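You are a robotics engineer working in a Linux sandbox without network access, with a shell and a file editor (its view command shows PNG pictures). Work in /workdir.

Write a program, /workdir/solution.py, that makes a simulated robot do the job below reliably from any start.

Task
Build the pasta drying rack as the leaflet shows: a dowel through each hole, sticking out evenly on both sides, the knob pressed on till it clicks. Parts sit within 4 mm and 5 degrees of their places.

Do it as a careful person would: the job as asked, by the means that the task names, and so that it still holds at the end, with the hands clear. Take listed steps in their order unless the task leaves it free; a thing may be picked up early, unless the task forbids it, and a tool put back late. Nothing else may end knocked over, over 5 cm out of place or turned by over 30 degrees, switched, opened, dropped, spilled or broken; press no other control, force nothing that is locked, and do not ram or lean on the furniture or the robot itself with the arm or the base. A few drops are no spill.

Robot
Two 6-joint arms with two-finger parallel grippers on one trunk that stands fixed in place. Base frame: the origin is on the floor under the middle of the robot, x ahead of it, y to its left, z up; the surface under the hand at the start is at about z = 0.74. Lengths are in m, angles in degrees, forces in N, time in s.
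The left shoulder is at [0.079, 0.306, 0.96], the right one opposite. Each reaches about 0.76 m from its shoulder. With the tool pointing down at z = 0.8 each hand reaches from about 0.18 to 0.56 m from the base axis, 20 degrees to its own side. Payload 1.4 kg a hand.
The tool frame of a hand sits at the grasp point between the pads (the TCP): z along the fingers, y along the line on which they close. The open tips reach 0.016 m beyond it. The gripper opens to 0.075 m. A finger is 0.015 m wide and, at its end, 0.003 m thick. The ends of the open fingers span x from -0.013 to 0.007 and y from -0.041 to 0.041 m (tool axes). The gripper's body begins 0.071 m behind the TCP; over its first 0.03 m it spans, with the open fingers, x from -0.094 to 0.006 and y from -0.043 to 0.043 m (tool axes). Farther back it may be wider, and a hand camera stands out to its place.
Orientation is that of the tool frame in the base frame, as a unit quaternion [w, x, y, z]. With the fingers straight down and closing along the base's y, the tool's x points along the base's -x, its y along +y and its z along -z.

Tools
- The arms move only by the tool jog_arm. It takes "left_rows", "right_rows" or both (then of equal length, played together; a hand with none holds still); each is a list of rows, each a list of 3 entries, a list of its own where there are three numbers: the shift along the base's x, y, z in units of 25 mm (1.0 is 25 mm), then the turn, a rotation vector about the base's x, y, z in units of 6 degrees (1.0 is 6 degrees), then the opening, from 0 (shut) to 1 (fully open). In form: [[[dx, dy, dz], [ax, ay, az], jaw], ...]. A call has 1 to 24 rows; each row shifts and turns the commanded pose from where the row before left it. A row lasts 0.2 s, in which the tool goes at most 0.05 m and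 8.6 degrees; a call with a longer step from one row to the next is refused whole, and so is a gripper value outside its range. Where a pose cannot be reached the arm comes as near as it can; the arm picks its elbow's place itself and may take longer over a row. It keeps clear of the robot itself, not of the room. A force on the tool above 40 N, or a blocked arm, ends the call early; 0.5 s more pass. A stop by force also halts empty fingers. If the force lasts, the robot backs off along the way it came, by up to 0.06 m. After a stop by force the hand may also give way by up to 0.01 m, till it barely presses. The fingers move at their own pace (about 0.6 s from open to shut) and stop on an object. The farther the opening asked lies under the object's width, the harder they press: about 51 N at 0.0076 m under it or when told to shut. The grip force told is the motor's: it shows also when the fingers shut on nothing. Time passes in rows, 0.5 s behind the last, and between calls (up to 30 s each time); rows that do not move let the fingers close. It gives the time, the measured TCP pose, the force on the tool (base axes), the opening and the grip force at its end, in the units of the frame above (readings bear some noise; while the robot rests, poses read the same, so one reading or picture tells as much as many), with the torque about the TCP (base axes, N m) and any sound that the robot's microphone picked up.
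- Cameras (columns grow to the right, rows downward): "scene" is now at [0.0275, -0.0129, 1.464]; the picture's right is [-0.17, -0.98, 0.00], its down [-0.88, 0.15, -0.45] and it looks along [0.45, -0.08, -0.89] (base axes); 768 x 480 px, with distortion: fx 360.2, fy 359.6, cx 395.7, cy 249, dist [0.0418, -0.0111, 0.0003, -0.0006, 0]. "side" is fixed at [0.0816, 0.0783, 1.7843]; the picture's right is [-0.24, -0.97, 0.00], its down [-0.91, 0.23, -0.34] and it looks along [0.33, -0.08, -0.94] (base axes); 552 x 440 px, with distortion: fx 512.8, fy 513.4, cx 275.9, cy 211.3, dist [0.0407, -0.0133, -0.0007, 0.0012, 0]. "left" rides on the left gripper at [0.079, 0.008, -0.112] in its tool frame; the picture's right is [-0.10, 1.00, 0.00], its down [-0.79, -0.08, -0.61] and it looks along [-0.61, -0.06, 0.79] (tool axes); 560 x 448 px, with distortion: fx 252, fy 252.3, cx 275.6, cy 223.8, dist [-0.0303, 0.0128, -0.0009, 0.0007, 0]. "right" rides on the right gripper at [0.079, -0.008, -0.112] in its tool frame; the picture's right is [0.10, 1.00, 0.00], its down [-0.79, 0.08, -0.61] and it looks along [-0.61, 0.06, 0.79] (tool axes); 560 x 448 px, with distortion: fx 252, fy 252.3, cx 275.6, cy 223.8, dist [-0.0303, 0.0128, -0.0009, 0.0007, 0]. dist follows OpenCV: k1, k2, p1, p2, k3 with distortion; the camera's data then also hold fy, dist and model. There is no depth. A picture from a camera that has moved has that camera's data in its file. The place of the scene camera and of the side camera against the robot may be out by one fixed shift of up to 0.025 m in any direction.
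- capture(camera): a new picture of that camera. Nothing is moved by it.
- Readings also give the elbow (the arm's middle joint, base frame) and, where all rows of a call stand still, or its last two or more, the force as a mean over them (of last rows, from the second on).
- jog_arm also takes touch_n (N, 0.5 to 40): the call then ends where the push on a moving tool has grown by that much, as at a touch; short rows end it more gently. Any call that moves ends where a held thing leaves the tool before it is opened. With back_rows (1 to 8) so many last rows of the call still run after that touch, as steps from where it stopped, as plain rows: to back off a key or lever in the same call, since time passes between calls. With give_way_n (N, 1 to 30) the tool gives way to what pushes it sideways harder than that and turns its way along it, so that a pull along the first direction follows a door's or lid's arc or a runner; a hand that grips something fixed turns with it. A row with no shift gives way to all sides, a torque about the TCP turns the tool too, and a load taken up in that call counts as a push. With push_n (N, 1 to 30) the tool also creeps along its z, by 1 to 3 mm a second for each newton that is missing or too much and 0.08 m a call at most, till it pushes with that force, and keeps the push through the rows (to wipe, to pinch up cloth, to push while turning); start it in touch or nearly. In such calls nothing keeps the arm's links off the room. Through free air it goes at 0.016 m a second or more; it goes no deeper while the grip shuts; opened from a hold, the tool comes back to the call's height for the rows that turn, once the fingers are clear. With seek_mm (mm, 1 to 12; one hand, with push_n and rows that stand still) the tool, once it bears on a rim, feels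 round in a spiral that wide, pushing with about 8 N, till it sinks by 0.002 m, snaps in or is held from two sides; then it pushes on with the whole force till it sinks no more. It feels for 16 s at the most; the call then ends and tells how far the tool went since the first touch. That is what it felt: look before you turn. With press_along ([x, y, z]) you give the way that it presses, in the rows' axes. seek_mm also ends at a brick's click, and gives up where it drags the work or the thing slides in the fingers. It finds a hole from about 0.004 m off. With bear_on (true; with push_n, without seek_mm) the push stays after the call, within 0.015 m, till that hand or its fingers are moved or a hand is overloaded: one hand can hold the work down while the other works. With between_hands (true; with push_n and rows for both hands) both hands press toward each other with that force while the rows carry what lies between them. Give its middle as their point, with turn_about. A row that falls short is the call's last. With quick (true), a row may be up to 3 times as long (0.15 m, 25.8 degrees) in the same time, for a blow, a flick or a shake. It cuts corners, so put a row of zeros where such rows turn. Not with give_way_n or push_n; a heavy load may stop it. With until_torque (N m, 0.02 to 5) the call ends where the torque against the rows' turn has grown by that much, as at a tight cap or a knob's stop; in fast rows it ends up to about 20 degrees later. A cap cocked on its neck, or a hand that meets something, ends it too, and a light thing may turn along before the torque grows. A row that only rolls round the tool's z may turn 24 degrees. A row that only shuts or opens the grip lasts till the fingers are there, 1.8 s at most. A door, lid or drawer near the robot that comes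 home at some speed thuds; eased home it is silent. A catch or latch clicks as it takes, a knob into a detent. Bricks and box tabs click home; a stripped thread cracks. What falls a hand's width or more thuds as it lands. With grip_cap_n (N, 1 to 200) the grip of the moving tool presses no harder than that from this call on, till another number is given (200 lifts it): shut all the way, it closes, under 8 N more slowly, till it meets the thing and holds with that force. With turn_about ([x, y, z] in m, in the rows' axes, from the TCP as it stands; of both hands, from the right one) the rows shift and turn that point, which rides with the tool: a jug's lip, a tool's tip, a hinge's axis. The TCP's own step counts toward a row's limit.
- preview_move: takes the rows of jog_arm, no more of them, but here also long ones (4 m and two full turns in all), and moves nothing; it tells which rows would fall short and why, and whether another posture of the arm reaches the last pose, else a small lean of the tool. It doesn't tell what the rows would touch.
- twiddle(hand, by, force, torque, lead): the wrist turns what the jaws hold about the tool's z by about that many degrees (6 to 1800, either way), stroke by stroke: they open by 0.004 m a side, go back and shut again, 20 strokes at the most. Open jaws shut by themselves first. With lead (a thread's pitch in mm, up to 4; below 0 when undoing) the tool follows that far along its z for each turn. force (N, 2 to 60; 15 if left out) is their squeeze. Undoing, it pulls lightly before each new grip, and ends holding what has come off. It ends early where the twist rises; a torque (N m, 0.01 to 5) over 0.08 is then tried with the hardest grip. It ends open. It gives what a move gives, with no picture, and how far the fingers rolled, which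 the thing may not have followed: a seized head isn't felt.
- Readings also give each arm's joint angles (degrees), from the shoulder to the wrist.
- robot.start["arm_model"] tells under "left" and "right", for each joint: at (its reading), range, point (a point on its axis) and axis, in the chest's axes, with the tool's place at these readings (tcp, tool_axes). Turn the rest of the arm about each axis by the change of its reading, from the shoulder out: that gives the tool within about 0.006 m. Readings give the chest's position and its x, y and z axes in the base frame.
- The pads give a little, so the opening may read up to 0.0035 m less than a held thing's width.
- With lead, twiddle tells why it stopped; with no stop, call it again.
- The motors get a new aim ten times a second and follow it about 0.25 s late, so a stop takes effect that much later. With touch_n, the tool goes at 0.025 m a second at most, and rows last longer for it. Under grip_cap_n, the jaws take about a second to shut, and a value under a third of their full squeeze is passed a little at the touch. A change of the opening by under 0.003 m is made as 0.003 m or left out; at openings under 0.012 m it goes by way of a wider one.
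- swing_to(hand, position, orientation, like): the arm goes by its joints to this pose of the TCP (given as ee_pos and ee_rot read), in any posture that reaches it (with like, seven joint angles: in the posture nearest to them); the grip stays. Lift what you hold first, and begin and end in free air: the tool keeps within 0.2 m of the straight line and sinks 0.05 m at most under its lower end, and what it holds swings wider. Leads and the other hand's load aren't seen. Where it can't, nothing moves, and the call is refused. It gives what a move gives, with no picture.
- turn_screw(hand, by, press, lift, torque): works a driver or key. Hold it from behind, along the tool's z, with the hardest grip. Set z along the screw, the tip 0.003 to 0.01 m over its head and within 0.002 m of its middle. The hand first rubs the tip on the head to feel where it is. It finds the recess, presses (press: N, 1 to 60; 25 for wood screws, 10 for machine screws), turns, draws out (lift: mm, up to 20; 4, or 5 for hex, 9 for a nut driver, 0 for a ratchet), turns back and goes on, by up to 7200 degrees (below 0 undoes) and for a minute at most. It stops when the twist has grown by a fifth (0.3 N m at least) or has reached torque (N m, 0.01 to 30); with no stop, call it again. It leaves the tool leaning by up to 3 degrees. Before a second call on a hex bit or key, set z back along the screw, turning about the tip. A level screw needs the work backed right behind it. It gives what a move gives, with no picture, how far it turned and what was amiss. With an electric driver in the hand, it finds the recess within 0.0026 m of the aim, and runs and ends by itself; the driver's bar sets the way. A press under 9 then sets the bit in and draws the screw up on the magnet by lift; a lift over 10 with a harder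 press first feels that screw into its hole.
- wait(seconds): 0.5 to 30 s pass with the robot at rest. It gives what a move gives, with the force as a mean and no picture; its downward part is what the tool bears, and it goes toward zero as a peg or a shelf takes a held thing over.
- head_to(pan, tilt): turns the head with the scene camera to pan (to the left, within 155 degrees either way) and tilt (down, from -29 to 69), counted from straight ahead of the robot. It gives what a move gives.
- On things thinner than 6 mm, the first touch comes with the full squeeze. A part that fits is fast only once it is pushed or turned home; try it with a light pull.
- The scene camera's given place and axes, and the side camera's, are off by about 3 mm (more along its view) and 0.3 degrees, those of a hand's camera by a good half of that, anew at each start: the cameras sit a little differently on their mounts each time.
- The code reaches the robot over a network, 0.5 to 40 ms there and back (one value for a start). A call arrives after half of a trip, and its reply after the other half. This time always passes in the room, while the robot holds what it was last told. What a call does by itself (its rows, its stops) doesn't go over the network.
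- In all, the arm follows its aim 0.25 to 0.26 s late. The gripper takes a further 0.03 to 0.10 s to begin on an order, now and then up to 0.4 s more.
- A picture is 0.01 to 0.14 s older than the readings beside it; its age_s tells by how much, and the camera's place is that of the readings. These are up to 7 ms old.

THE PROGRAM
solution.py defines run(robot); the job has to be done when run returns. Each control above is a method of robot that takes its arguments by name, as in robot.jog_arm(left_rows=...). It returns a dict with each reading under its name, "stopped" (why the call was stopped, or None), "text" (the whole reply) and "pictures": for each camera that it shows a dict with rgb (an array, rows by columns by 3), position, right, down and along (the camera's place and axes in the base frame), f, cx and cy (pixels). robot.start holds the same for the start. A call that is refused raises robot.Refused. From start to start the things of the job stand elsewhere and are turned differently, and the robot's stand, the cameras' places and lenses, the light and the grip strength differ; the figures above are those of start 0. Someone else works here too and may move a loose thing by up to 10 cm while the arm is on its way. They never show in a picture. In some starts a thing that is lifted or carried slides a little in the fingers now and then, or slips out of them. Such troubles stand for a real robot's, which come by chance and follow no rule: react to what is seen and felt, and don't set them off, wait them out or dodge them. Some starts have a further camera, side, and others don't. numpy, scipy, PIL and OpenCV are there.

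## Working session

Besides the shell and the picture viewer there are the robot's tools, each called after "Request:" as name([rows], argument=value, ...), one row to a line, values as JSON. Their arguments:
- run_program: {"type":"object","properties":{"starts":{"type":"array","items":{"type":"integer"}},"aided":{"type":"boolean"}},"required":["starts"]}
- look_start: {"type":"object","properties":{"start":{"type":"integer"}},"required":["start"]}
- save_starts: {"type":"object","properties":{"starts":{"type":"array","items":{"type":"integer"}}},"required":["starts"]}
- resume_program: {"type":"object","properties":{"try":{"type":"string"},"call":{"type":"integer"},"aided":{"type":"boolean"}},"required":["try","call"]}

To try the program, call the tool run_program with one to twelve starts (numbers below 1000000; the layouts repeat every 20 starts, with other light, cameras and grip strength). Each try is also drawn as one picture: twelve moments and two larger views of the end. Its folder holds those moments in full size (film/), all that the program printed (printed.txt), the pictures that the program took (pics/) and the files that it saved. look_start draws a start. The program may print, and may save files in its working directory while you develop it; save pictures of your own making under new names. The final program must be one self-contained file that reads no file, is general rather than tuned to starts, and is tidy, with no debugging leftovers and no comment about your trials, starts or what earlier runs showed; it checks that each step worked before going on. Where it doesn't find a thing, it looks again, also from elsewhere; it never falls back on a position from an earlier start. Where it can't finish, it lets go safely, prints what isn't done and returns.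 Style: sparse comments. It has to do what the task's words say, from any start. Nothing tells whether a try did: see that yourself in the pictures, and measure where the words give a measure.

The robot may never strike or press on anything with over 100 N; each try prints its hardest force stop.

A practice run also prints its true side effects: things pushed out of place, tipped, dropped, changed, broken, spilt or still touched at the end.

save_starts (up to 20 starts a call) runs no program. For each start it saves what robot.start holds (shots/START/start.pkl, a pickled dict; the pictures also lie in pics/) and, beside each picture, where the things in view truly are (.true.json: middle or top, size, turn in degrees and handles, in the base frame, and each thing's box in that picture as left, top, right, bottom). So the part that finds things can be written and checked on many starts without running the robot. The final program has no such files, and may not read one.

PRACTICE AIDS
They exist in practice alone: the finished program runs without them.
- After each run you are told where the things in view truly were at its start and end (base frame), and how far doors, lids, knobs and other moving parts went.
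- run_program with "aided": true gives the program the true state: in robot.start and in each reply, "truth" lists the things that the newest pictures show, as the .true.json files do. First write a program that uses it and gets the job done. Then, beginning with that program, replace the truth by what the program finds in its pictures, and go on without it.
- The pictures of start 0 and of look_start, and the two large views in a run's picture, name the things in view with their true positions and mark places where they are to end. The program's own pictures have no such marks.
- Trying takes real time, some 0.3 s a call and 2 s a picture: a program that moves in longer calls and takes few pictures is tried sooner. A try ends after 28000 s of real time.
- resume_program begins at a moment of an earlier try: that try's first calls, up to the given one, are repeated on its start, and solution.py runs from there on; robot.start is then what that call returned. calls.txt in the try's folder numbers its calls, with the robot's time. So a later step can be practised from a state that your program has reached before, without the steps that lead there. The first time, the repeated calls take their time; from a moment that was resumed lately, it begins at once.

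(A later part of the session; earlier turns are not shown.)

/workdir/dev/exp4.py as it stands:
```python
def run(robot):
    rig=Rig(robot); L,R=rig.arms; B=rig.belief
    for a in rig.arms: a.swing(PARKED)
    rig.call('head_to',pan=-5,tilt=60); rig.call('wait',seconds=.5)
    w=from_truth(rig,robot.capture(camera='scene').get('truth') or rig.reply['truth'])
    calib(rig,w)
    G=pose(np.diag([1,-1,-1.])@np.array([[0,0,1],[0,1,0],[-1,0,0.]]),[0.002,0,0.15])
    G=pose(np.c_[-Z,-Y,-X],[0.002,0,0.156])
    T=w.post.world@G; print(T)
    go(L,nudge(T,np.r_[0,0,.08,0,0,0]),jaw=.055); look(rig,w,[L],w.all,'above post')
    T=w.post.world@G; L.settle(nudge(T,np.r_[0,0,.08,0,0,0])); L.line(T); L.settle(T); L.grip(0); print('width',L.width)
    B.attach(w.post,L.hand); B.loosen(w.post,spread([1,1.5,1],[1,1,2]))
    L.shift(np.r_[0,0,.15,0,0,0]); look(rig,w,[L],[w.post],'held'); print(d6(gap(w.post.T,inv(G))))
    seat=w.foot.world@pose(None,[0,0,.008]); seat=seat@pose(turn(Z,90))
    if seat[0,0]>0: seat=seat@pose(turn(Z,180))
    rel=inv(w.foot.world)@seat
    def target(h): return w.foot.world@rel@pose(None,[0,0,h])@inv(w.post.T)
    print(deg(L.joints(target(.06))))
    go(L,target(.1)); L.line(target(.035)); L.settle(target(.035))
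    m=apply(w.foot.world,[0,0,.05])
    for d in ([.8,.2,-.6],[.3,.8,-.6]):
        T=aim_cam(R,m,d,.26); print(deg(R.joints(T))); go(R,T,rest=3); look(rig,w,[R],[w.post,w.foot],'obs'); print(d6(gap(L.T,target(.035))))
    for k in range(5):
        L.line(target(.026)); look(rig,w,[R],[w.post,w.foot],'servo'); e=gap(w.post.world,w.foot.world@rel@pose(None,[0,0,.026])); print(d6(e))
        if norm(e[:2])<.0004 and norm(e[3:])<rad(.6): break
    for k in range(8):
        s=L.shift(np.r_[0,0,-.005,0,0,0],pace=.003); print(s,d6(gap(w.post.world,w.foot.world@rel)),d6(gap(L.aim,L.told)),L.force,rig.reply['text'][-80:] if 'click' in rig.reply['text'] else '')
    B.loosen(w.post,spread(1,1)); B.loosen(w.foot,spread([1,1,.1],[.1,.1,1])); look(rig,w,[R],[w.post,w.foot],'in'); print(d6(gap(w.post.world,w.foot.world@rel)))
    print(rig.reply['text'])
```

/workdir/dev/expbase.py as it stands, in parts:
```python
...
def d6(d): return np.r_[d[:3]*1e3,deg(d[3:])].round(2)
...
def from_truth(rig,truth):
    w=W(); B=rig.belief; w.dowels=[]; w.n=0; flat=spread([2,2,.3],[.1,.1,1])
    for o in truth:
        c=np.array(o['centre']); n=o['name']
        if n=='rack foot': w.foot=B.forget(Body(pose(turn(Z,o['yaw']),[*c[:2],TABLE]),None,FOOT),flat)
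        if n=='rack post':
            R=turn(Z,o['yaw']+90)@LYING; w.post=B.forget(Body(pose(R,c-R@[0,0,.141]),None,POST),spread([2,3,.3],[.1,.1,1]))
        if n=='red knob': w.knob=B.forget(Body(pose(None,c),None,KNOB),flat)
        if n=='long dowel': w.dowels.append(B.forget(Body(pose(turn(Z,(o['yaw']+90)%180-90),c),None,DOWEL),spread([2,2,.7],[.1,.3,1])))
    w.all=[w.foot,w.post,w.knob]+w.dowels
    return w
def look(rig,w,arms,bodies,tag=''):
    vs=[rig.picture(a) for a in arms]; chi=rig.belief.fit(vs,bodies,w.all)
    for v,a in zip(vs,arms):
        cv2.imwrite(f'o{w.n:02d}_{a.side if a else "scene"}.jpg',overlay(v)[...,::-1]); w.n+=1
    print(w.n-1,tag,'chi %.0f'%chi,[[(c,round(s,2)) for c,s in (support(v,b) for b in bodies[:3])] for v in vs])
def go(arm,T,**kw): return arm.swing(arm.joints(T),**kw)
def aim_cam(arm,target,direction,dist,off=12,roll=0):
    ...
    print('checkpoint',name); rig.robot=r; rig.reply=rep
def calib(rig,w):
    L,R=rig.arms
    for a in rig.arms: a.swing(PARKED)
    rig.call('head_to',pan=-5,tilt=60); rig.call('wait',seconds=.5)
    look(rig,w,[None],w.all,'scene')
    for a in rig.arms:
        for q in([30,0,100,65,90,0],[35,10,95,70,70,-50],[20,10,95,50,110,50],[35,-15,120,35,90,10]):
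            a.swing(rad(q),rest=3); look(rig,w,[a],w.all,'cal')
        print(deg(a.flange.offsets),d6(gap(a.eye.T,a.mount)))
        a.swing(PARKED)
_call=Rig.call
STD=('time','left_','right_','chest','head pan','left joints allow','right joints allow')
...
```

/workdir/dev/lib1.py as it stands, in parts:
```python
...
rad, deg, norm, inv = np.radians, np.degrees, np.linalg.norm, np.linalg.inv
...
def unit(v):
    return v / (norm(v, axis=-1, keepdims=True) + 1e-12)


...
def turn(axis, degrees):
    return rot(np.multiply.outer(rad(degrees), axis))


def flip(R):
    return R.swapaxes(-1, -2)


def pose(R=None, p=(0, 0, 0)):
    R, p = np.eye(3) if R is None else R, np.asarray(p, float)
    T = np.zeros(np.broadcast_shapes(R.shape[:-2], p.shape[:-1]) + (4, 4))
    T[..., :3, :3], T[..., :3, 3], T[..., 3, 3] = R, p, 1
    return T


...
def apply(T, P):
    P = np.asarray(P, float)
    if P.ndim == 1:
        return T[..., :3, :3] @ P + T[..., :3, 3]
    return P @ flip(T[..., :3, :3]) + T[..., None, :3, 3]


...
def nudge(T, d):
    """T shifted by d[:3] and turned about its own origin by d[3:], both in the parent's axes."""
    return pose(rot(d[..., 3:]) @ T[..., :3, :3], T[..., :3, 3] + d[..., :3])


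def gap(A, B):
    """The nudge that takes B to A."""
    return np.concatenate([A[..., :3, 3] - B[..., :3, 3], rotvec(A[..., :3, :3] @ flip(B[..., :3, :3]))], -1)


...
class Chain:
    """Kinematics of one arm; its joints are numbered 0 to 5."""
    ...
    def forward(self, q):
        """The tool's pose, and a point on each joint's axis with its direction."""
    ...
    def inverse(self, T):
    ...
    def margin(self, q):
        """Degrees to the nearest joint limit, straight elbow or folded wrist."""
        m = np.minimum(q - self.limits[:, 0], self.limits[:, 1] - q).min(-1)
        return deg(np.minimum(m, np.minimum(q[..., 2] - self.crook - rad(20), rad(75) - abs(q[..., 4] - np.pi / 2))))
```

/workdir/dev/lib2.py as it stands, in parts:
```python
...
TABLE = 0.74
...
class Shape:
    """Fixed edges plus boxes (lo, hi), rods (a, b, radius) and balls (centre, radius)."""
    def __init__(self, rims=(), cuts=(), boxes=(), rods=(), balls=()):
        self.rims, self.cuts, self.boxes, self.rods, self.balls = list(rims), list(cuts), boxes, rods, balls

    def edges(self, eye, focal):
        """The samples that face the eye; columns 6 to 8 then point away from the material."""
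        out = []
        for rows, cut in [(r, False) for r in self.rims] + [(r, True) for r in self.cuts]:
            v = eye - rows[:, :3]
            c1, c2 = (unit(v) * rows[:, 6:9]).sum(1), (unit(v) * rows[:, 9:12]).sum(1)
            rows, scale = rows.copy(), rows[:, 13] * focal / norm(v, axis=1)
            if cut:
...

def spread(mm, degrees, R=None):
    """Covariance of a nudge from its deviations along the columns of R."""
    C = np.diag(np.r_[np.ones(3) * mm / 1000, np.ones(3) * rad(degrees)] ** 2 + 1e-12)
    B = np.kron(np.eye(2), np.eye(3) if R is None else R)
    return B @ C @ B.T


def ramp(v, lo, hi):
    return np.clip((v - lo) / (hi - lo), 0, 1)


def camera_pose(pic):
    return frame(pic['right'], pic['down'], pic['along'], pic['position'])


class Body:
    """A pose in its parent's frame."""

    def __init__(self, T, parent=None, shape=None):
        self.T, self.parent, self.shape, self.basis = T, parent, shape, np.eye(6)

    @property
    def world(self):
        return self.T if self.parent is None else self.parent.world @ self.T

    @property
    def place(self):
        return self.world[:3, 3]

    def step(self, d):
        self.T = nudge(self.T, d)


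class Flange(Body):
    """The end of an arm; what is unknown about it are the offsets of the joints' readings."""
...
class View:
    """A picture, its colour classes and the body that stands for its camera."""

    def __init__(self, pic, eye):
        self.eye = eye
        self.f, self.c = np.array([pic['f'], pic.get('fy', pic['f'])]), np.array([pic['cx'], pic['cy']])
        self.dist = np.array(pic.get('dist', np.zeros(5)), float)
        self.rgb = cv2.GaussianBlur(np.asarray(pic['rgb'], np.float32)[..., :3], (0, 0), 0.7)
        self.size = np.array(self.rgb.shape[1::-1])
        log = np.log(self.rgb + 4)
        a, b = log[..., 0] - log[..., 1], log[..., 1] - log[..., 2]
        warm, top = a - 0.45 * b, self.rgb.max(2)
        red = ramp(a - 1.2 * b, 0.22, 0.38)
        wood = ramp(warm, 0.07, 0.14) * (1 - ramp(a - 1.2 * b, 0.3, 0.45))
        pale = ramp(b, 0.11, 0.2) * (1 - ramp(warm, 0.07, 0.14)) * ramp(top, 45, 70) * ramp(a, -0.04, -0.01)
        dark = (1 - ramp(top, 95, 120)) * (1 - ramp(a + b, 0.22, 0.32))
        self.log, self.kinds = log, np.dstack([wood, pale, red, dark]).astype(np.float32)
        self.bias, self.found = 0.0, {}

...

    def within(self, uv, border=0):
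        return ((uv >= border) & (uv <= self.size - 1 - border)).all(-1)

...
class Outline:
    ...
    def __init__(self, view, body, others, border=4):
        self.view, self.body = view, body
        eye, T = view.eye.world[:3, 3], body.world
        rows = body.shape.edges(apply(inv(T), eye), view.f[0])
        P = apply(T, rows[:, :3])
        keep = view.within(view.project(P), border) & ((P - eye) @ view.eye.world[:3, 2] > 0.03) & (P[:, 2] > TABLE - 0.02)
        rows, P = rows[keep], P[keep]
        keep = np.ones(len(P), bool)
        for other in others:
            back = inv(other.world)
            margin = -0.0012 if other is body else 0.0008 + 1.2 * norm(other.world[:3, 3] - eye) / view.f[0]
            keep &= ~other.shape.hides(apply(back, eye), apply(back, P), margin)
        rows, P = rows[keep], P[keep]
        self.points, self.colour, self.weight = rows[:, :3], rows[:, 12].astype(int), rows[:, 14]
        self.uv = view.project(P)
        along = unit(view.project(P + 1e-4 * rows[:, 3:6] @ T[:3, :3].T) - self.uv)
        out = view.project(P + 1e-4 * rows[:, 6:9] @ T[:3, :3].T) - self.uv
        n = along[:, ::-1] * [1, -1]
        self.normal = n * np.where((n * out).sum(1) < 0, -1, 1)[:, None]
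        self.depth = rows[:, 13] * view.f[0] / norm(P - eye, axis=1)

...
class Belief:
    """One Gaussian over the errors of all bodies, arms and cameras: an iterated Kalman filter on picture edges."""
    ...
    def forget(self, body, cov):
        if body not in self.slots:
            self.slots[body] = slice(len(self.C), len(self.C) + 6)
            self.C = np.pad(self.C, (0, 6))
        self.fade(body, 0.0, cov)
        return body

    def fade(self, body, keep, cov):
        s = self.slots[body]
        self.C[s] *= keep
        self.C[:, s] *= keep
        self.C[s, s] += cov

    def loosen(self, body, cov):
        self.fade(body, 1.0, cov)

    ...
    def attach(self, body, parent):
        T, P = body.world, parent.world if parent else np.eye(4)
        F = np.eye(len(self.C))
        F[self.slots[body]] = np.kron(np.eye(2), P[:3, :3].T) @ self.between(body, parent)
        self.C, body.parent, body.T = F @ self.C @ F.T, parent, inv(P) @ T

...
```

View /workdir/v/a.png

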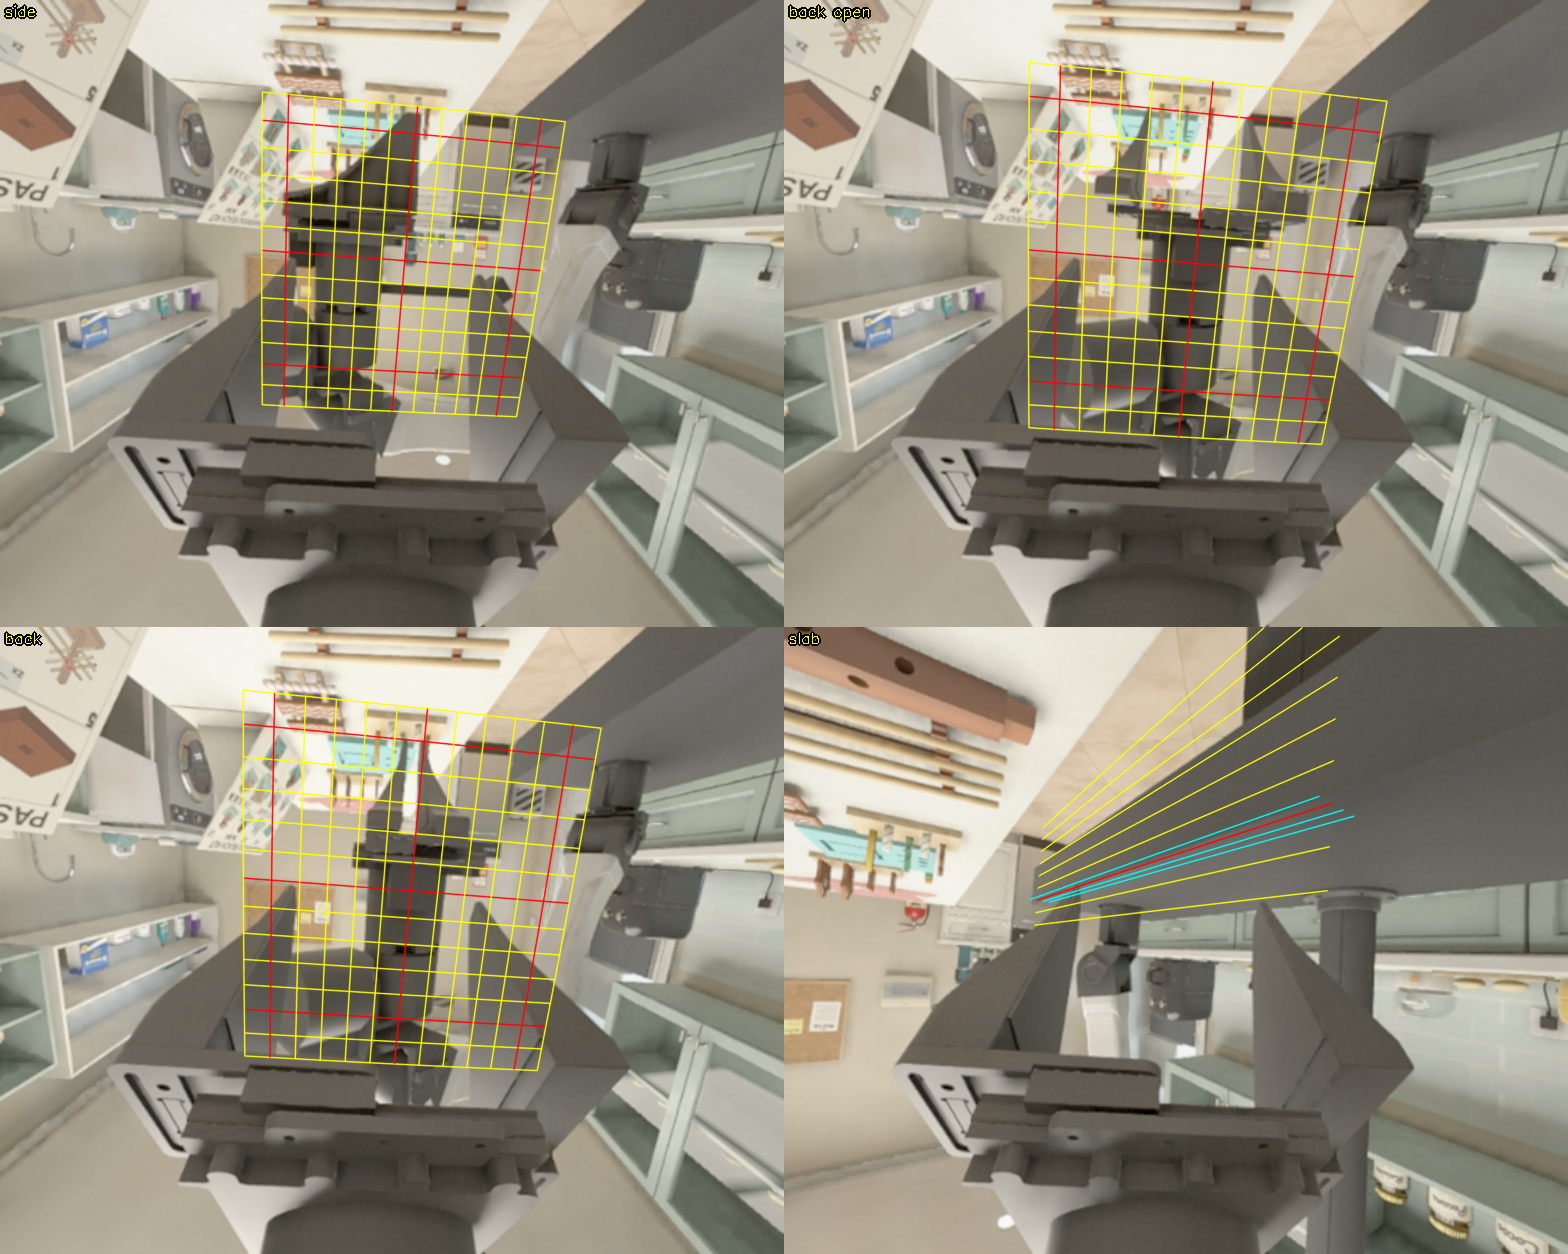

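```bash
cd /workdir
python - <<'E'
s=open('/workdir/dev/lib2.py').read()
s=s.replace('''        self.rims, self.cuts, self.boxes, self.rods, self.balls = list(rims), list(cuts), boxes, rods, balls
''','''        self.rims, self.cuts, self.boxes, self.rods, self.balls = list(rims), list(cuts), boxes, rods, balls
        self.solids = ([(lo, hi, 0.0) for lo, hi in boxes] + list(rods) + [(c, c, r) for c, r in balls])
        beads = []
        for lo, hi, r in self.solids:
            r, inset = r or 0.7 * min(hi - lo), 0 if r else min(hi - lo) / 2
            grid = [np.linspace(a + inset, b - inset, int((b - a - 2 * inset) / 0.024 + 1.9)) for a, b in zip(lo, hi)]
            beads += [[*p, r] for p in np.stack(np.meshgrid(*grid), -1).reshape(-1, 3)]
        self.beads = np.array(beads)
''')
s=s.replace('''def spread(mm''','''def block(centre, half):
    return Shape(boxes=[(np.subtract(centre, half), np.add(centre, half))])


def spread(mm''') if False else s
s=s.replace('''        rows, P = rows[keep], P[keep]
        self.points,''','''        keep &= view.sees(P)
        rows, P = rows[keep], P[keep]
        self.points,''')
s=s.replace('''    def __init__(self, pic, eye):
        self.eye = eye
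''','''    def __init__(self, pic, eye, beads):
        self.eye, self.beads = eye, beads
''')
s=s.replace('''    def within(self, uv''','''    def sees(self, P):
        return sight(self.eye.place, P, self.beads) > -0.004

    def within(self, uv''')
s=s.replace('''class Body:''','''def sight(eye, P, beads):
    """By how much the lines from the eye to the points miss the spheres."""
    eye = eye[..., None, :]
    d, c = P - eye, beads[..., :3] - eye
    along, length = d @ flip(c), (d * d).sum(-1)[..., None]
    t = np.clip(along / length, 0, 1)
    miss = np.sqrt(np.maximum((c * c).sum(-1)[..., None, :] - 2 * t * along + t * t * length, 0))
    return (miss - beads[..., None, :, 3]).min(-1)


class Body:''')
open('/workdir/dev/lib2.py','w').write(s)
E
cat > dev/lib3.py <<'E'


# ---------------------------------------------------------------- arms and cameras

OPENING = 0.075
PARKED = rad([-50, -10, 115, 60, 90, 0])
LEVERS = np.array([0.45, 0.45, 0.4, 0.25, 0.2, 0.15])
FINGER = np.array([[-0.003, 0.002, 0.006, 0.009], [-0.006, 0.002, -0.008, 0.012], [-0.014, 0.004, -0.026, 0.017],
                   [-0.012, 0.010, -0.048, 0.018], [-0.04, 0.008, -0.05, 0.018], [-0.012, 0.014, -0.068, 0.02],
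                   [-0.046, 0.014, -0.068, 0.02], [-0.078, 0.012, -0.068, 0.02]])
PALM = np.array([[x, y, -0.082, 0.022] for x in (-0.015, -0.073) for y in (-0.033, 0, 0.033)]
                + [[-0.044, 0, z, 0.034] for z in (-0.11, -0.145, -0.185)])
STALK = np.array([[x, 0, -0.125, 0.011] for x in (0.0, 0.02, 0.04, 0.06)] + [[0.085, 0, -0.12, 0.022]])


class Trouble(Exception):
    pass


def travel(a, b):
    return norm((a - b) * LEVERS, axis=-1)


def hand_beads(width):
    finger = FINGER + [0, width / 2, 0, 0]
    return np.vstack([finger, finger * [1, -1, 1, 1], PALM])


def carried(T, beads):
    P = apply(T, beads[:, :3])
    return np.concatenate([P, np.broadcast_to(beads[:, 3:], P.shape[:-1] + (1,))], -1)


class Obstacles:
    """Rounded boxes, each given as (pose, low corner, high corner, radius), and spheres."""

    def __init__(self, solids, beads):
        back = np.array([inv(T @ shift((lo + hi) / 2)) for T, lo, hi, _ in solids], np.float32)
        self.R, self.p = back[:, :3, :3].transpose(2, 1, 0).reshape(3, -1), back[:, :3, 3].T
        self.half = np.array([(hi - lo) / 2 for _, lo, hi, _ in solids], np.float32).T
        self.radius, self.beads = np.array([s[3] for s in solids], np.float32), beads.astype(np.float32)

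    def distance(self, beads):
        P = beads[..., :3].reshape(-1, 3).astype(np.float32)
        d = abs((P @ self.R).reshape(len(P), 3, -1) + self.p) - self.half
        out = np.maximum(d, 0)
        d = (np.sqrt((out * out).sum(1)) + np.minimum(d.max(1), 0) - self.radius).min(1)
        if len(self.beads):
            c = self.beads[:, :3]
            apart = np.sqrt(np.maximum((P * P).sum(1)[:, None] - 2 * P @ c.T + (c * c).sum(1), 0))
            d = np.minimum(d, (apart - self.beads[:, 3]).min(1) - 0.005)
        return (d.reshape(beads.shape[:-1]) - beads[..., 3]).min(-1)


class Arm:
    def __init__(self, rig, side, reply):
        self.rig, self.side = rig, side
        self.chain = Chain(reply['arm_model'][side], reply['chest position'])
        belief = rig.belief
        self.flange = belief.forget(Flange(self.chain), np.diag(rad([0.9, 0.9, 0.9, 2.0, 2.0, 2.0]) ** 2))
        self.hand = belief.forget(Body(np.eye(4), self.flange), spread(0.9, 0.2))
        self.told = None
        self.read(reply)
        self.mount = inv(self.told) @ camera_pose(reply['pictures'][side])
        self.eye = belief.forget(Body(self.mount.copy(), self.hand), spread(1.5, 0.2))
        self.aim, self.jaw = self.told, self.width / OPENING

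    def read(self, reply):
        w, *v = reply[self.side + '_ee_rot']
        self.force, self.width = np.array(reply[self.side + '_wrist_force']), reply[self.side + '_width']
        self.update(pose(Rotation.from_quat([*v, w]).as_matrix(), reply[self.side + '_ee_pos']))

    def update(self, told):
        """Play and sag are learnt from pictures, but hold only near where they were seen."""
        if self.told is not None:
            d = gap(told, self.told)
            way = norm(d[:3]) + 0.2 * norm(d[3:])
            keep = np.exp(-way / 0.12) * (1 - 0.05 * ramp(way, 0.0005, 0.002))
            self.hand.T = nudge(np.eye(4), keep * gap(self.hand.T, np.eye(4)))
            self.rig.belief.fade(self.hand, keep, (1 - keep ** 2) * spread(0.9, 0.2))
        self.told = told
        self.flange.q = self.chain.inverse(told)
        self.flange.step(0.0)

    @property
    def T(self):
        return self.hand.world

    @property
    def q(self):
        return self.flange.q

    @property
    def other(self):
        return self.rig.arms[self is self.rig.arms[0]]

    def joints(self, T):
        """The joint readings at which the hand truly has this pose."""
        return self.chain.inverse(T @ inv(self.hand.T)) - self.flange.offsets

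    def reading(self, T):
        return self.chain.forward(self.joints(T))[0]

    def beads(self, q, width=None, load=None):
        """Spheres that fill the arm and what it holds."""
        T, P, _ = self.chain.forward(q + self.flange.offsets)
        if load is None:
            load = [(b, inv(self.T) @ b.world) for b in self.rig.things if b.rides_on(self.hand)]
        own = [hand_beads(self.width if width is None else width), STALK] + [carried(G, b.shape.beads) for b, G in load]
        links = [(4, 4, 0, 0.042), (3, 3, 0, 0.045), (2, 2, 0, 0.065), (1, 2, 0.7, 0.05)]
        links += [(2, 3, s, 0.048) for s in (0.25, 0.5, 0.75)]
        links = np.stack([np.concatenate([P[..., a, :] * (1 - s) + P[..., b, :] * s, np.full(q.shape[:-1] + (1,), r)], -1)
                          for a, b, s, r in links], -2)
        return np.concatenate([carried(T @ self.hand.T, np.vstack(own)), links], -2)

    def obstacles(self, skip=(), alone=False):
        things = [b for b in self.rig.things + self.rig.fixtures if b not in skip and not b.rides_on(self.hand)]
        solids = [(b.world, *s) for b in things for s in b.shape.solids]
        return Obstacles(solids, np.zeros((0, 4)) if alone else self.other.beads(self.other.q, load=[]))

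    def play(self, aims, rest=2, jaw=None, **options):
        """Send the arm through these commanded poses, one row each; says why it stopped, if it did."""
        self.jaw = self.jaw if jaw is None else float(np.clip(jaw / OPENING, 0, 1))
        aims = [self.aim] + list(aims)
        aims = np.array(aims + aims[-1:] * rest)
        rows = [[(d[:3] / 0.025).tolist(), (deg(d[3:]) / 6).tolist(), self.jaw] for d in gap(aims[1:], aims[:-1])]
        for k in range(0, len(rows), 24):
            reply = self.rig.call('jog_arm', **{self.side + '_rows': rows[k:k + 24]}, **options)
            if reply['stopped'] or 'out of reach' in reply['text']:
                self.aim = self.told
                return reply['stopped'] or 'out of reach'
        self.aim = aims[-1]
        return None

    def shift(self, d, pace=0.02, **options):
        d = np.r_[d, np.zeros(6 - len(d))]
        n = int(max(norm(d[:3]) / pace, norm(d[3:]) / min(6 * pace, rad(7)))) + 1
        return self.play([nudge(self.aim, d * k / n) for k in range(1, n + 1)], **options)

    def line(self, T, pace=0.02, **options):
        return self.shift(gap(self.reading(T), self.told), pace, **options)

    def settle(self, T, within=0.001, tries=5):
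        for _ in range(tries):
            d = gap(self.reading(T), self.told)
            if norm(d[:3]) < within and norm(d[3:]) < 6 * within:
                return True
            self.shift(d, rest=1)
        return False

    def grip(self, width, **options):
        self.play([], jaw=width, **options)

    def route(self, goal, obstacles):
        """Joint-space waypoints to the goal that keep clear of the obstacles, or None."""
        ends = np.array([self.q, goal])
        room = obstacles.distance(self.beads(ends))

        def clear(Q):
            need = np.minimum(0.022, (room - 0.002 + 0.12 * travel(Q[:, None], ends)).min(1))
            return obstacles.distance(self.beads(Q)) >= need

        def free(a, b):
            return clear(np.linspace(a, b, int(travel(a, b) / 0.012) + 2)).all()

        if free(*ends):
            return [goal]
        rng = np.random.default_rng(self.rig.calls)
        T = self.chain.forward(ends)[0][rng.integers(2, size=200)]
        away = rng.normal(size=(200, 3)) * 0.04 + [0, 0, 0.05] - T[:, :3, 2] * rng.uniform(0, 0.12, (200, 1))
        vias = ends[0] + rng.uniform(size=(400, 1)) * (goal - ends[0]) + rng.normal(size=(400, 6)) * 0.3
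        vias = np.vstack([self.chain.inverse(shift(away) @ T), vias + rad([0, -15, -5, 0, 0, 0])])
        vias = vias[self.chain.margin(vias) > 4]
        vias = vias[clear(vias)]
        first, last = [], []
        for via in vias[np.argsort(travel(vias[:, None], ends).sum(1))[:150]]:
            a, b = free(ends[0], via), free(via, goal)
            if a and b:
                return [via, goal]
            for p, q in [(via, q) for q in last[:8] if a] + [(p, via) for p in first[:8] if b]:
                if free(p, q):
                    return [p, q, goal]
            first, last = first + [via] * int(a), last + [via] * int(b)
        return None

    def follow(self, path, pace=0.035, rest=3, **options):
        aims, start = [self.aim], self.chain.inverse(self.aim)
        for goal in path:
            n = 1
            while True:
                leg = self.chain.forward(np.linspace(start, goal, n + 1))[0]
                steps = gap(leg[1:], leg[:-1])
                excess = max(norm(steps[:, :3], axis=1).max() / pace, norm(steps[:, 3:], axis=1).max() / rad(8))
                if excess <= 1:
                    break
                n = max(n + 1, int(n * excess))
            aims += list(leg[1:]) + [leg[-1]]
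            start = goal
        return self.play(aims[1:], rest - 1, **options)

    def go(self, goal, skip=(), **options):
        goal = self.joints(goal) if goal.ndim == 2 else goal
        path = self.route(goal, self.obstacles(skip))
        if path is None:
            raise Trouble(f'no free way for the {self.side} arm')
        stopped = self.follow(path, **options)
        if stopped:
            raise Trouble(f'the {self.side} arm was stopped: {stopped}')

    def viewpoints(self, points, near=0.16, far=0.3, count=4000):
        """Free postures from which this hand's camera sees all the points, and the camera's places in them."""
        rng = np.random.default_rng(self.rig.calls)
        points = np.atleast_2d(points)
        toward = unit(rng.normal(size=(count, 3)) * [1, 1, 0.8] + unit(points[0] - self.chain.base) - 0.8 * Z)
        side = unit(np.cross(Z, toward))
        R = np.stack([np.cross(side, toward), side, toward], -1) @ turn(Z, rng.normal(size=count) * 50)
        R = R @ turn(Y, rng.uniform(6, 24, count)) @ turn(X, rng.uniform(-25, 25, count))
        eyes = points.mean(0) - toward * rng.uniform(near, far, (count, 1))
        T = pose(R, eyes - R @ self.eye.T[:3, 3])
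        Q = self.joints(T)
        C = apply(inv(T @ self.eye.T), points)
        keep = (self.chain.margin(Q) > 8) & (abs(C[..., :2]) < C[..., 2:] * [0.95, 0.78]).all((1, 2))
        keep &= (sight(self.eye.T[:3, 3], apply(inv(T), points), hand_beads(OPENING)) > 0.003).all(1)
        keep &= (sight(eyes, points, self.other.beads(self.other.q, load=[])) > 0.004).all(1)
        Q, eyes = Q[keep], eyes[keep]
        keep = self.obstacles().distance(self.beads(Q, OPENING)) > 0.025 if len(Q) else []
        return Q[keep], eyes[keep]


class Rig:
    def __init__(self, robot):
        self.robot, self.belief, self.calls = robot, Belief(), 0
        self.things, self.scene_eye = [], None
        self.fixtures = [fixture([-1, -2, 0], [2, 2, TABLE]), fixture([-0.3, -0.43, 0.795], [0.158, 0.43, 0.862]),
                         fixture([-0.05, -0.04, 0.8], [0.05, 0.04, 1.5])]
        self.arms = [Arm(self, side, robot.start) for side in ('left', 'right')]

    def call(self, name, **arguments):
        self.calls += 1
        self.reply = getattr(self.robot, name)(**arguments)
        for arm in self.arms:
            arm.read(self.reply)
        return self.reply

    def picture(self, arm=None):
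        name = arm.side if arm else 'scene'
        pic = self.robot.capture(camera=name)['pictures'][name]
        if arm:
            arm.update(camera_pose(pic) @ inv(arm.mount))
        elif self.scene_eye is None:
            self.scene_eye = self.belief.forget(Body(camera_pose(pic)), spread(12, 0.35))
        beads = [carried(a.T, hand_beads(a.width)) if a is arm else a.beads(a.q, load=[]) for a in self.arms]
        return View(pic, arm.eye if arm else self.scene_eye, np.vstack(beads))


def fixture(lo, hi, T=None):
    shape = Shape()
    shape.solids = [(np.array(lo, float), np.array(hi, float), 0.0)]
    return Body(np.eye(4) if T is None else T, shape=shape)
E
python - <<'E'
s=open('/workdir/dev/lib2.py').read()
s=s.replace('''    def step(self, d):
        self.T = nudge(self.T, d)
''','''    def rides_on(self, other):
        return self.parent is not None and (self.parent is other or self.parent.rides_on(other))

    def step(self, d):
        self.T = nudge(self.T, d)
''')
open('/workdir/dev/lib2.py','w').write(s)
s=open('/workdir/dev/expbase.py').read()
s=s[:s.index('def go(arm')]+s[s.index('_call=Rig.call'):s.rindex('def calib')]
s=s.replace("    w.all=[w.foot,w.post,w.knob]+w.dowels\n","""    w.all=[w.foot,w.post,w.knob]+w.dowels; rig.things=w.all
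    lf=[o for o in truth if o['name']=='leaflet']; x=lf[0]['centre'][0]-.093 if lf else w.post.place[0]+.32
    rig.fixtures.append(fixture([0,-.6,0],[.05,.6,.31],pose(turn(Y,29),[x,0,TABLE])))
    rig.fixtures.append(fixture([.1,max(d.place[1] for d in w.dowels)+.05,0],[.8,1,.83]))
""")
s+='''
def watch(rig,w,a,points,score,bodies,tag,**kw):
    Q,E=a.viewpoints(points,**kw); print('views',len(Q))
    for k in np.argsort(-(score(E)-.3*travel(Q,a.q)))[:5]:
        try: a.go(Q[k]); break
        except Trouble as e: print(e)
    look(rig,w,[a],bodies,tag)
def calib(rig,w):
    look(rig,w,[None],w.all,'scene')
    for a in rig.arms:
        for k in range(3):
            q=a.q.copy(); Q,E=a.viewpoints([w.foot.place+.03*Z,apply(w.post.world,[0,0,.14])],.25,.35)
            a.go(Q[np.argmax(np.minimum(norm(Q-q,axis=1),1.5)+np.random.default_rng(k).uniform(size=len(Q))*.3)]); look(rig,w,[a],w.all,'cal')
        print(deg(a.flange.offsets),d6(gap(a.eye.T,a.mount)))
        a.go(PARKED)
def begin(robot):
    rig=Rig(robot)
    for a in rig.arms: a.follow([PARKED])
    rig.call('head_to',pan=-5,tilt=60); rig.call('wait',seconds=.5)
    w=from_truth(rig,robot.capture(camera='scene').get('truth') or rig.reply['truth'])
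    calib(rig,w); return rig,w
def save_state(rig,w,name):
    r=rig.robot; rig.robot=None; rig.reply={k:v for k,v in rig.reply.items() if k!='pictures'}
    import copy
    open('/workdir/dev/'+name,'wb').write(pickle.dumps(state_of(rig,w))); rig.robot=r
'''
open('/workdir/dev/expbase.py','w').write(s)
E
cat > dev/exp7.py <<'E'
def put_post(rig,w):
    L,R=rig.arms; B=rig.belief
    best=None
    for lean in (-10,0,10,20,30):
      for yaw in (90,-90):
        G=pose(turn(Y,lean)@np.c_[-Z,-Y,-X],[0.004,0,0.156]); rel=pose(turn(Z,yaw),[0,0,.008])
        Ts=np.array([w.post.world@G,shift([0,0,.05])@w.post.world@G,w.foot.world@rel@G,shift([0,0,.05])@w.foot.world@rel@G])
        m=L.chain.margin(L.joints(Ts)).min(); print(lean,yaw,round(m),end='; ')
        if best is None or m>best[0]: best=m,G,rel
    m,G,rel=best
    L.go(shift([0,0,.05])@w.post.world@G,jaw=.055); look(rig,w,[L],w.all,'above post')
    T=w.post.world@G; L.settle(shift([0,0,.04])@T); L.line(T); L.settle(T); L.grip(0); print('width',L.width)
    B.attach(w.post,L.hand); B.loosen(w.post,spread([1,1.5,1],[1,1,2]))
    L.shift([0,0,.05]); look(rig,w,[L],[w.post],'held')
    def target(h): return w.foot.world@rel@shift([0,0,h])@inv(w.post.T)
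    L.go(target(.05)); L.settle(target(.032))
    m=apply(w.foot.world,[0,0,.03]); pts=[m,m+.08*Z]
    watch(rig,w,R,pts,lambda E:-2*norm(E-m,axis=1)+unit(E-m)@[-.7,-.3,.3],[w.post,w.foot],'obs')
    watch(rig,w,R,pts,lambda E:-2*norm(E-m,axis=1)+unit(E-m)@[.3,-.7,.3],[w.post,w.foot],'obs')
    for k in range(7):
        L.line(target(.025)); look(rig,w,[R],[w.post,w.foot],'servo'); e=gap(w.post.world,w.foot.world@rel@shift([0,0,.025])); print(d6(e))
        if norm(e[:2])<.0005 and norm(e[3:])<rad(.6): break
    for k in range(9):
        s=L.shift([0,0,-.005],pace=.003); print(d6(gap(w.post.world,w.foot.world@rel)),d6(gap(L.aim,L.told)),L.force)
    B.loosen(w.post,spread(1,1)); B.loosen(w.foot,spread([1,1,.1],[.1,.1,1])); look(rig,w,[R],[w.post,w.foot],'in'); print(d6(gap(w.post.world,w.foot.world@rel)))
    return rel
def run(robot):
    rig,w=begin(robot); put_post(rig,w)
E
cat dev/lib1.py dev/lib2.py dev/lib3.py dev/expbase.py dev/exp7.py > solution.py; python - <<'E'
import solution as s,pickle,numpy as np,json,time
class Rb: start=pickle.load(open('/workdir/shots/9/start.pkl','rb'))
rig=s.Rig(Rb); w=s.from_truth(rig,json.load(open('/workdir/shots/9/pics/000_scene.true.json')))
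L,R=rig.arms; print([len(b.shape.beads) for b in w.all[:4]])
t=time.time(); Q,E=L.viewpoints([w.foot.place+.03*s.Z],.2,.3); print(len(Q),time.time()-t)
for q in Q[:6]:
    t=time.time(); p=L.route(q,L.obstacles()); print(p and len(p),time.time()-t)
E
```

```text
Traceback (most recent call last):
  File "<stdin>", line 3, in <module>
  File "/workdir/solution.py", line 828, in from_truth
    c=np.array(o['centre']); n=o['name']
               ~^^^^^^^^^^
TypeError: string indices must be integers, not 'str'
```

```bash
cd /workdir; cat > dev/t1.py <<'E'
import sys; sys.path.insert(0,'/workdir')
import solution as s,pickle,numpy as np,json,time
class Rb: start=pickle.load(open('/workdir/shots/9/start.pkl','rb'))
t=json.load(open('/workdir/shots/9/pics/000_side.true.json')); print(list(t))
rig=s.Rig(Rb); w=s.from_truth(rig,t['things'])
L,R=rig.arms; print([len(b.shape.beads) for b in w.all[:4]])
t=time.time(); Q,E=L.viewpoints([w.foot.place+.03*s.Z],.2,.3); print(len(Q),time.time()-t)
for q in Q[:6]:
    t=time.time(); p=L.route(q,L.obstacles()); print(p and len(p),time.time()-t)
E
python dev/t1.py
```

```text
['time_s', 'things']
[42, 15, 1, 13]
679 0.07717370986938477
1 0.002950906753540039
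1 0.0025930404663085938
1 0.002644777297973633
1 0.002331972122192383
1 0.0022385120391845703
1 0.0020706653594970703
```

Request:
run_program(starts=[9], aided=true)

```text
start 9: the program ran to its end; ended at 100 s after 63 calls; force stops 0; side effects: rack post is still touched; picture: runs/012_start9/film.png
truly, at the start (base frame, m): rack foot middle [0.558, -0.061, 0.755], turned -127.0 degrees; rack post middle [0.493, 0.107, 0.754], turned -95.0 degrees; long dowel middle [0.498, 0.319, 0.757], turned 6.0 degrees; long dowel middle [0.502, 0.279, 0.757], turned 6.0 degrees; long dowel middle [0.483, -0.214, 0.757], turned -5.0 degrees; long dowel middle [0.48, -0.254, 0.757], turned -5.0 degrees; long dowel middle [0.506, 0.239, 0.757], turned 6.0 degrees; long dowel middle [0.511, 0.201, 0.757], turned 6.0 degrees; long dowel middle [0.476, -0.294, 0.757], turned -5.0 degrees; long dowel middle [0.472, -0.332, 0.757], turned -5.0 degrees; red knob middle [0.361, -0.004, 0.756], turned -156.0 degrees; gingerbread man middle [0.395, 0.568, 0.778], turned -90.0 degrees; short peppermint stick middle [0.42, 0.512, 0.769], turned -90.0 degrees; fir tree cookie middle [0.445, 0.568, 0.779], turned -90.0 degrees; short peppermint stick middle [0.47, 0.512, 0.769], turned -90.0 degrees; dowel rest middle [0.478, -0.273, 0.748], turned -95.0 degrees
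truly, at the end (base frame, m): rack foot middle [0.556, -0.06, 0.755], turned -127.0 degrees; rack post middle [0.558, -0.061, 0.889], turned -127.0 degrees; long dowel middle [0.498, 0.319, 0.757], turned 6.0 degrees; long dowel middle [0.502, 0.279, 0.757], turned 6.0 degrees; long dowel middle [0.483, -0.214, 0.757], turned -5.0 degrees; long dowel middle [0.48, -0.254, 0.757], turned -5.0 degrees; long dowel middle [0.506, 0.239, 0.757], turned 6.0 degrees; long dowel middle [0.511, 0.201, 0.757], turned 6.0 degrees; long dowel middle [0.476, -0.294, 0.757], turned -5.0 degrees; long dowel middle [0.472, -0.332, 0.757], turned -5.0 degrees; red knob middle [0.361, -0.004, 0.756], turned -156.0 degrees; dowel rest middle [0.478, -0.273, 0.748], turned -95.0 degrees; leaflet middle [0.776, 0.031, 0.873], turned -90.0 degrees; dowel rest middle [0.504, 0.26, 0.748], turned -84.0 degrees
0 scene chi 13 [[(143, 0.95), (151, 0.99), (48, 1.0)]]
1 cal chi 19 [[(135, 0.97), (232, 0.99), (0, 0.0)]]
2 cal chi 8 [[(155, 0.96), (268, 0.98), (43, 0.9)]]
3 cal chi 21 [[(100, 0.96), (314, 0.97), (10, 1.0)]]
[-0.95  0.75 -0.95  2.38 -1.08 -1.23] [-0.37 -1.04 -0.48  0.19 -0.07  0.05]
4 cal chi 21 [[(164, 0.98), (245, 0.97), (0, 0.0)]]
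5 cal chi 24 [[(116, 0.99), (167, 0.9), (24, 0.5)]]
6 cal chi 4 [[(146, 0.93), (248, 0.99), (0, 0.0)]]
[-0.07 -1.52  1.91 -1.73 -0.17  3.8 ] [ 0.8  -0.73 -0.63 -0.13 -0.11  0.06]
-10 90 -71; -10 -90 -19; 0 90 -78; 0 -90 -19; 10 90 -85; 10 -90 4; 20 90 -91; 20 -90 -10; 30 90 -88; 30 -90 -22; 7 above post chi 19 [[(84, 0.98), (149, 1.0), (0, 0.0)]]
width 0.0277
8 held chi 2 [[(99, 0.93)]]
views 305
9 obs chi 58 [[(186, 0.93), (69, 0.97)]]
views 292
10 obs chi 3 [[(281, 0.91), (49, 0.99)]]
11 servo chi 10 [[(282, 0.96), (40, 0.98)]]
[ 2.08 -0.63 -1.41 -0.38 -0.36 -0.2 ]
12 servo chi 2 [[(281, 0.93), (43, 0.98)]]
[ 0.41 -0.51  0.51 -0.29 -0.18  0.13]
13 servo chi 1 [[(278, 0.91), (58, 0.99)]]
[ 0.08  0.9   0.97  0.09 -0.02  0.14]
14 servo chi 2 [[(283, 0.93), (58, 0.99)]]
[-0.15  0.79  0.65  0.12 -0.    0.01]
15 servo chi 1 [[(286, 0.94), (58, 0.99)]]
[-0.48  0.28  0.73  0.12  0.01  0.03]
16 servo chi 10 [[(280, 0.91), (52, 0.92)]]
[0.29 0.52 0.85 0.15 0.01 0.11]
17 servo chi 7 [[(276, 0.94), (40, 0.98)]]
[-0.73 -0.18 -1.12  0.09  0.25  0.07]
[-0.66 -0.13 20.27  0.17  0.13  0.16] [ 0.41 -0.2   4.15 -1.05 -1.08 -0.23] [-4.8  3.8  3.5]
[ 1.32 -1.54 19.9  -0.35 -0.57  0.14] [ 0.41 -0.3  -0.35 -0.47 -0.33 -0.21] [-4.8  4.1  4.5]
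[ 4.03 -2.6  19.69 -0.93 -1.43  0.14] [ 0.11 -0.9  -4.95  0.17  0.57 -0.21] [-2.9  2.7  4.9]
[ 6.2  -4.58 19.13 -1.58 -2.27  0.21] [ 0.31 -0.8  -9.15  0.89  1.44 -0.27] [-5.   4.   5.4]
[ 7.78 -6.54 18.95 -2.01 -2.94  0.09] [  0.61  -0.1  -13.75   1.37   2.15  -0.16] [-4.2  3.5  7.1]
[ 4.04 -4.31  6.24 -1.16 -1.72  0.05] [ 0.61  0.2  -6.25  0.57  1.04 -0.11] [-2.1  1.6  1.9]
[ 2.8  -3.2  -0.01 -0.82 -1.26  0.04] [ 0.41  0.1  -5.05  0.27  0.63 -0.1 ] [-3.5  2.6  3.4]
[ 4.59 -3.89 -0.76 -1.28 -1.93  0.29] [ 0.51 -0.5  -9.15  0.77  1.31 -0.35] [-4.9  3.   6.2]
[ 6.09 -5.25 -1.02 -1.68 -2.47  0.17] [  0.51  -0.3  -13.75   1.2    1.87  -0.23] [-5.2  3.   6.7]
18 in chi 42 [[(274, 0.96), (40, 0.98)]]
[-0.29 -1.52  0.33 -0.07  0.51 -0.37]
```

```bash
cd /workdir; python - <<'E'
s=open('/workdir/dev/expbase.py').read()
s=s[:s.index('def save_state')]+'''
import io,glob
class Pk(pickle.Pickler):
    def persistent_id(self,o):
        for n in('FOOT','POST','DOWEL','KNOB'):
            if o is globals()[n]: return n
        if isinstance(o,type) and globals().get(o.__name__) is o and o.__module__==Rig.__module__: return o.__name__
        if o is self.robot: return 'robot'
class Up(pickle.Unpickler):
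    def persistent_load(self,n): return self.robot if n=='robot' else globals()[n]
def save_state(rig,w,name):
    with open(name+'.pkl','wb') as f: p=Pk(f); p.robot=rig.robot; p.dump((rig,w))
    print('checkpoint',name,'time',rig.reply['time'])
def load_state(robot,run,name):
    u=Up(open(glob.glob(f'/workdir/runs/{run}*/{name}.pkl')[0],'rb')); u.robot=robot; return u.load()
'''
open('/workdir/dev/expbase.py','w').write(s)
s=open('/workdir/dev/exp7.py').read()
s=s[:s.index('def run(robot)')]
open('/workdir/dev/exp7.py','w').write(s)
E
cat > dev/exp8.py <<'E'
def run(robot):
    rig,w=begin(robot); rel=put_post(rig,w); L,R=rig.arms; B=rig.belief
    def state(tag):
        B.loosen(w.post,spread(1,1)); B.loosen(w.foot,spread(2,1)); look(rig,w,[R],[w.post,w.foot],tag)
        print('    rel',d6(gap(inv(w.foot.world)@w.post.world,rel)),'foot',d6(gap(w.foot.world,f0)),L.force)
    f0=w.foot.world.copy()
    L.shift([0,0,.013]); state('relaxed')
    for d in (X,-X,Y,-Y):
        v=f0[:3,:3]@d*.012; L.shift(v,pace=.004); state(f'push {d}'); L.shift(-v,pace=.004)
    state('back')
    for k in range(3): L.shift([0,0,.006],pace=.003); state('lift')
    L.shift([0,0,-.022],pace=.003); state('down')
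    L.grip(.06); B.attach(w.post,None); state('released')
    L.shift(-L.T[:3,2]*.06); state('away'); L.go(PARKED)
    save_state(rig,w,'post')
E
cat dev/lib1.py dev/lib2.py dev/lib3.py dev/expbase.py dev/exp7.py dev/exp8.py > solution.py
```

```text
(no output)
```

Request:
run_program(starts=[9], aided=true)

```text
start 9: the program crashed; ended at 128 s after 89 calls; force stops 0; side effects: none; picture: runs/013_start9/film.png
truly, at the start (base frame, m): rack foot middle [0.558, -0.061, 0.755], turned -127.0 degrees; rack post middle [0.493, 0.107, 0.754], turned -95.0 degrees; long dowel middle [0.498, 0.319, 0.757], turned 6.0 degrees; long dowel middle [0.502, 0.279, 0.757], turned 6.0 degrees; long dowel middle [0.483, -0.214, 0.757], turned -5.0 degrees; long dowel middle [0.48, -0.254, 0.757], turned -5.0 degrees; long dowel middle [0.506, 0.239, 0.757], turned 6.0 degrees; long dowel middle [0.511, 0.201, 0.757], turned 6.0 degrees; long dowel middle [0.476, -0.294, 0.757], turned -5.0 degrees; long dowel middle [0.472, -0.332, 0.757], turned -5.0 degrees; red knob middle [0.361, -0.004, 0.756], turned -156.0 degrees; gingerbread man middle [0.395, 0.568, 0.778], turned -90.0 degrees; short peppermint stick middle [0.42, 0.512, 0.769], turned -90.0 degrees; fir tree cookie middle [0.445, 0.568, 0.779], turned -90.0 degrees; short peppermint stick middle [0.47, 0.512, 0.769], turned -90.0 degrees; dowel rest middle [0.478, -0.273, 0.748], turned -95.0 degrees
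truly, at the end (base frame, m): rack foot middle [0.554, -0.058, 0.755], turned -127.0 degrees; rack post middle [0.553, -0.058, 0.889], turned -127.0 degrees; long dowel middle [0.498, 0.319, 0.757], turned 6.0 degrees; long dowel middle [0.502, 0.279, 0.757], turned 6.0 degrees; long dowel middle [0.483, -0.214, 0.757], turned -5.0 degrees; long dowel middle [0.48, -0.254, 0.757], turned -5.0 degrees; long dowel middle [0.506, 0.239, 0.757], turned 6.0 degrees; long dowel middle [0.511, 0.201, 0.757], turned 6.0 degrees; long dowel middle [0.476, -0.294, 0.757], turned -5.0 degrees; long dowel middle [0.472, -0.332, 0.757], turned -5.0 degrees; red knob middle [0.361, -0.004, 0.756], turned -156.0 degrees; dowel rest middle [0.478, -0.273, 0.748], turned -95.0 degrees; leaflet middle [0.776, 0.031, 0.873], turned -90.0 degrees; dowel rest middle [0.504, 0.26, 0.748], turned -84.0 degrees
  0.16  0.18] [ 4.  -3.5 -4.6]
17 push [1. 0. 0.] chi 11 [[(161, 0.95), (46, 0.93)]]
    rel [ 0.05 -1.28  0.46 -0.91  1.14  0.03] foot [-3.8  -0.43  0.8  -0.06  0.18  1.21] [ 3.3  0.4 -3.7]
18 push [-1. -0. -0.] chi 24 [[(152, 0.94), (51, 0.98)]]
    rel [-1.3  -2.96  0.77 -1.69 -0.57 -0.37] foot [-1.96  2.39  0.68  0.03  0.22 -0.81] [-3.1 -0.5 -1.4]
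19 push [0. 1. 0.] chi 10 [[(143, 0.98), (44, 0.89)]]
    rel [ 1.66  4.09  1.98 -2.28 -1.11  0.77] foot [ 1.55 -0.05 -0.36  0.22 -0.69 -0.95] [-5.1  3.5  2.1]
20 push [-0. -1. -0.] chi 10 [[(180, 0.98), (34, 0.45)]]
    rel [  2.83 -15.61   2.25  -0.52  -0.74  -0.11] foot [ 2.69  0.4  -1.13  0.48 -0.46 -0.14] [ 4.8 -3.6 -5.7]
21 back chi 18 [[(153, 0.95), (50, 0.95)]]
    rel [ 0.06 -2.53 -0.06 -1.16 -0.04 -0.45] foot [-3.02  1.15  1.1   0.1   0.4   0.41] [-5.4  4.   1.5]
22 lift chi 2 [[(154, 0.95), (49, 0.94)]]
    rel [-0.38 -2.33  0.32 -1.51  0.06 -0.31] foot [-4.02  2.28  1.43  0.25  0.5   0.3 ] [ 3.5 -1.8 -5.8]
23 lift chi 3 [[(149, 0.94), (48, 0.92)]]
    rel [-0.38 -2.54  0.38 -1.49 -0.   -0.26] foot [-6.06  3.58  2.66  0.79  1.31  0.3 ] [ 3.4 -2.4 -6.9]
24 lift chi 3 [[(153, 0.98), (52, 0.93)]]
    rel [-0.57 -2.63  0.81 -1.57  0.1  -0.38] foot [-8.46  5.36  3.31  1.33  1.95  0.38] [ 2.8 -2.5 -8. ]
25 down chi 21 [[(156, 0.95), (50, 0.97)]]
    rel [ 0.01 -0.49  0.75 -1.54  0.09 -0.26] foot [-3.75  3.19  0.04  0.04 -0.1   0.27] [-3.8  3.2  4.8]
26 released chi 3 [[(161, 0.93), (51, 0.97)]]
    rel [-0.29 -0.9   0.31  0.09  0.16 -0.16] foot [-3.44  2.63  0.24  0.   -0.04  0.25] [-2.   2.2  3.1]
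   !! None ['left hand out of reach, approached as far as the arm can: row 1 (row 1: joint 4 at its end (1 is at the shoulder); short by 0.011 m and 0.0 degrees)'] ['left hand out of reach, approached as far as the arm can']
27 away chi 0 [[(171, 0.95), (49, 0.94)]]
    rel [-0.3  -1.17  0.34 -0.46  0.25 -0.17] foot [-3.34  2.58  0.31  0.02 -0.03  0.28] [ 0.9 -1.  -2.8]
Traceback (most recent call last):
  File "solution.py", line 927, in run
    L.shift(-L.T[:3,2]*.06); state('away'); L.go(PARKED)
                                            ~~~~^^^^^^^^
  File "solution.py", line 757, in go
    raise Trouble(f'no free way for the {self.side} arm')
<run_path>.Trouble: no free way for the left arm
```

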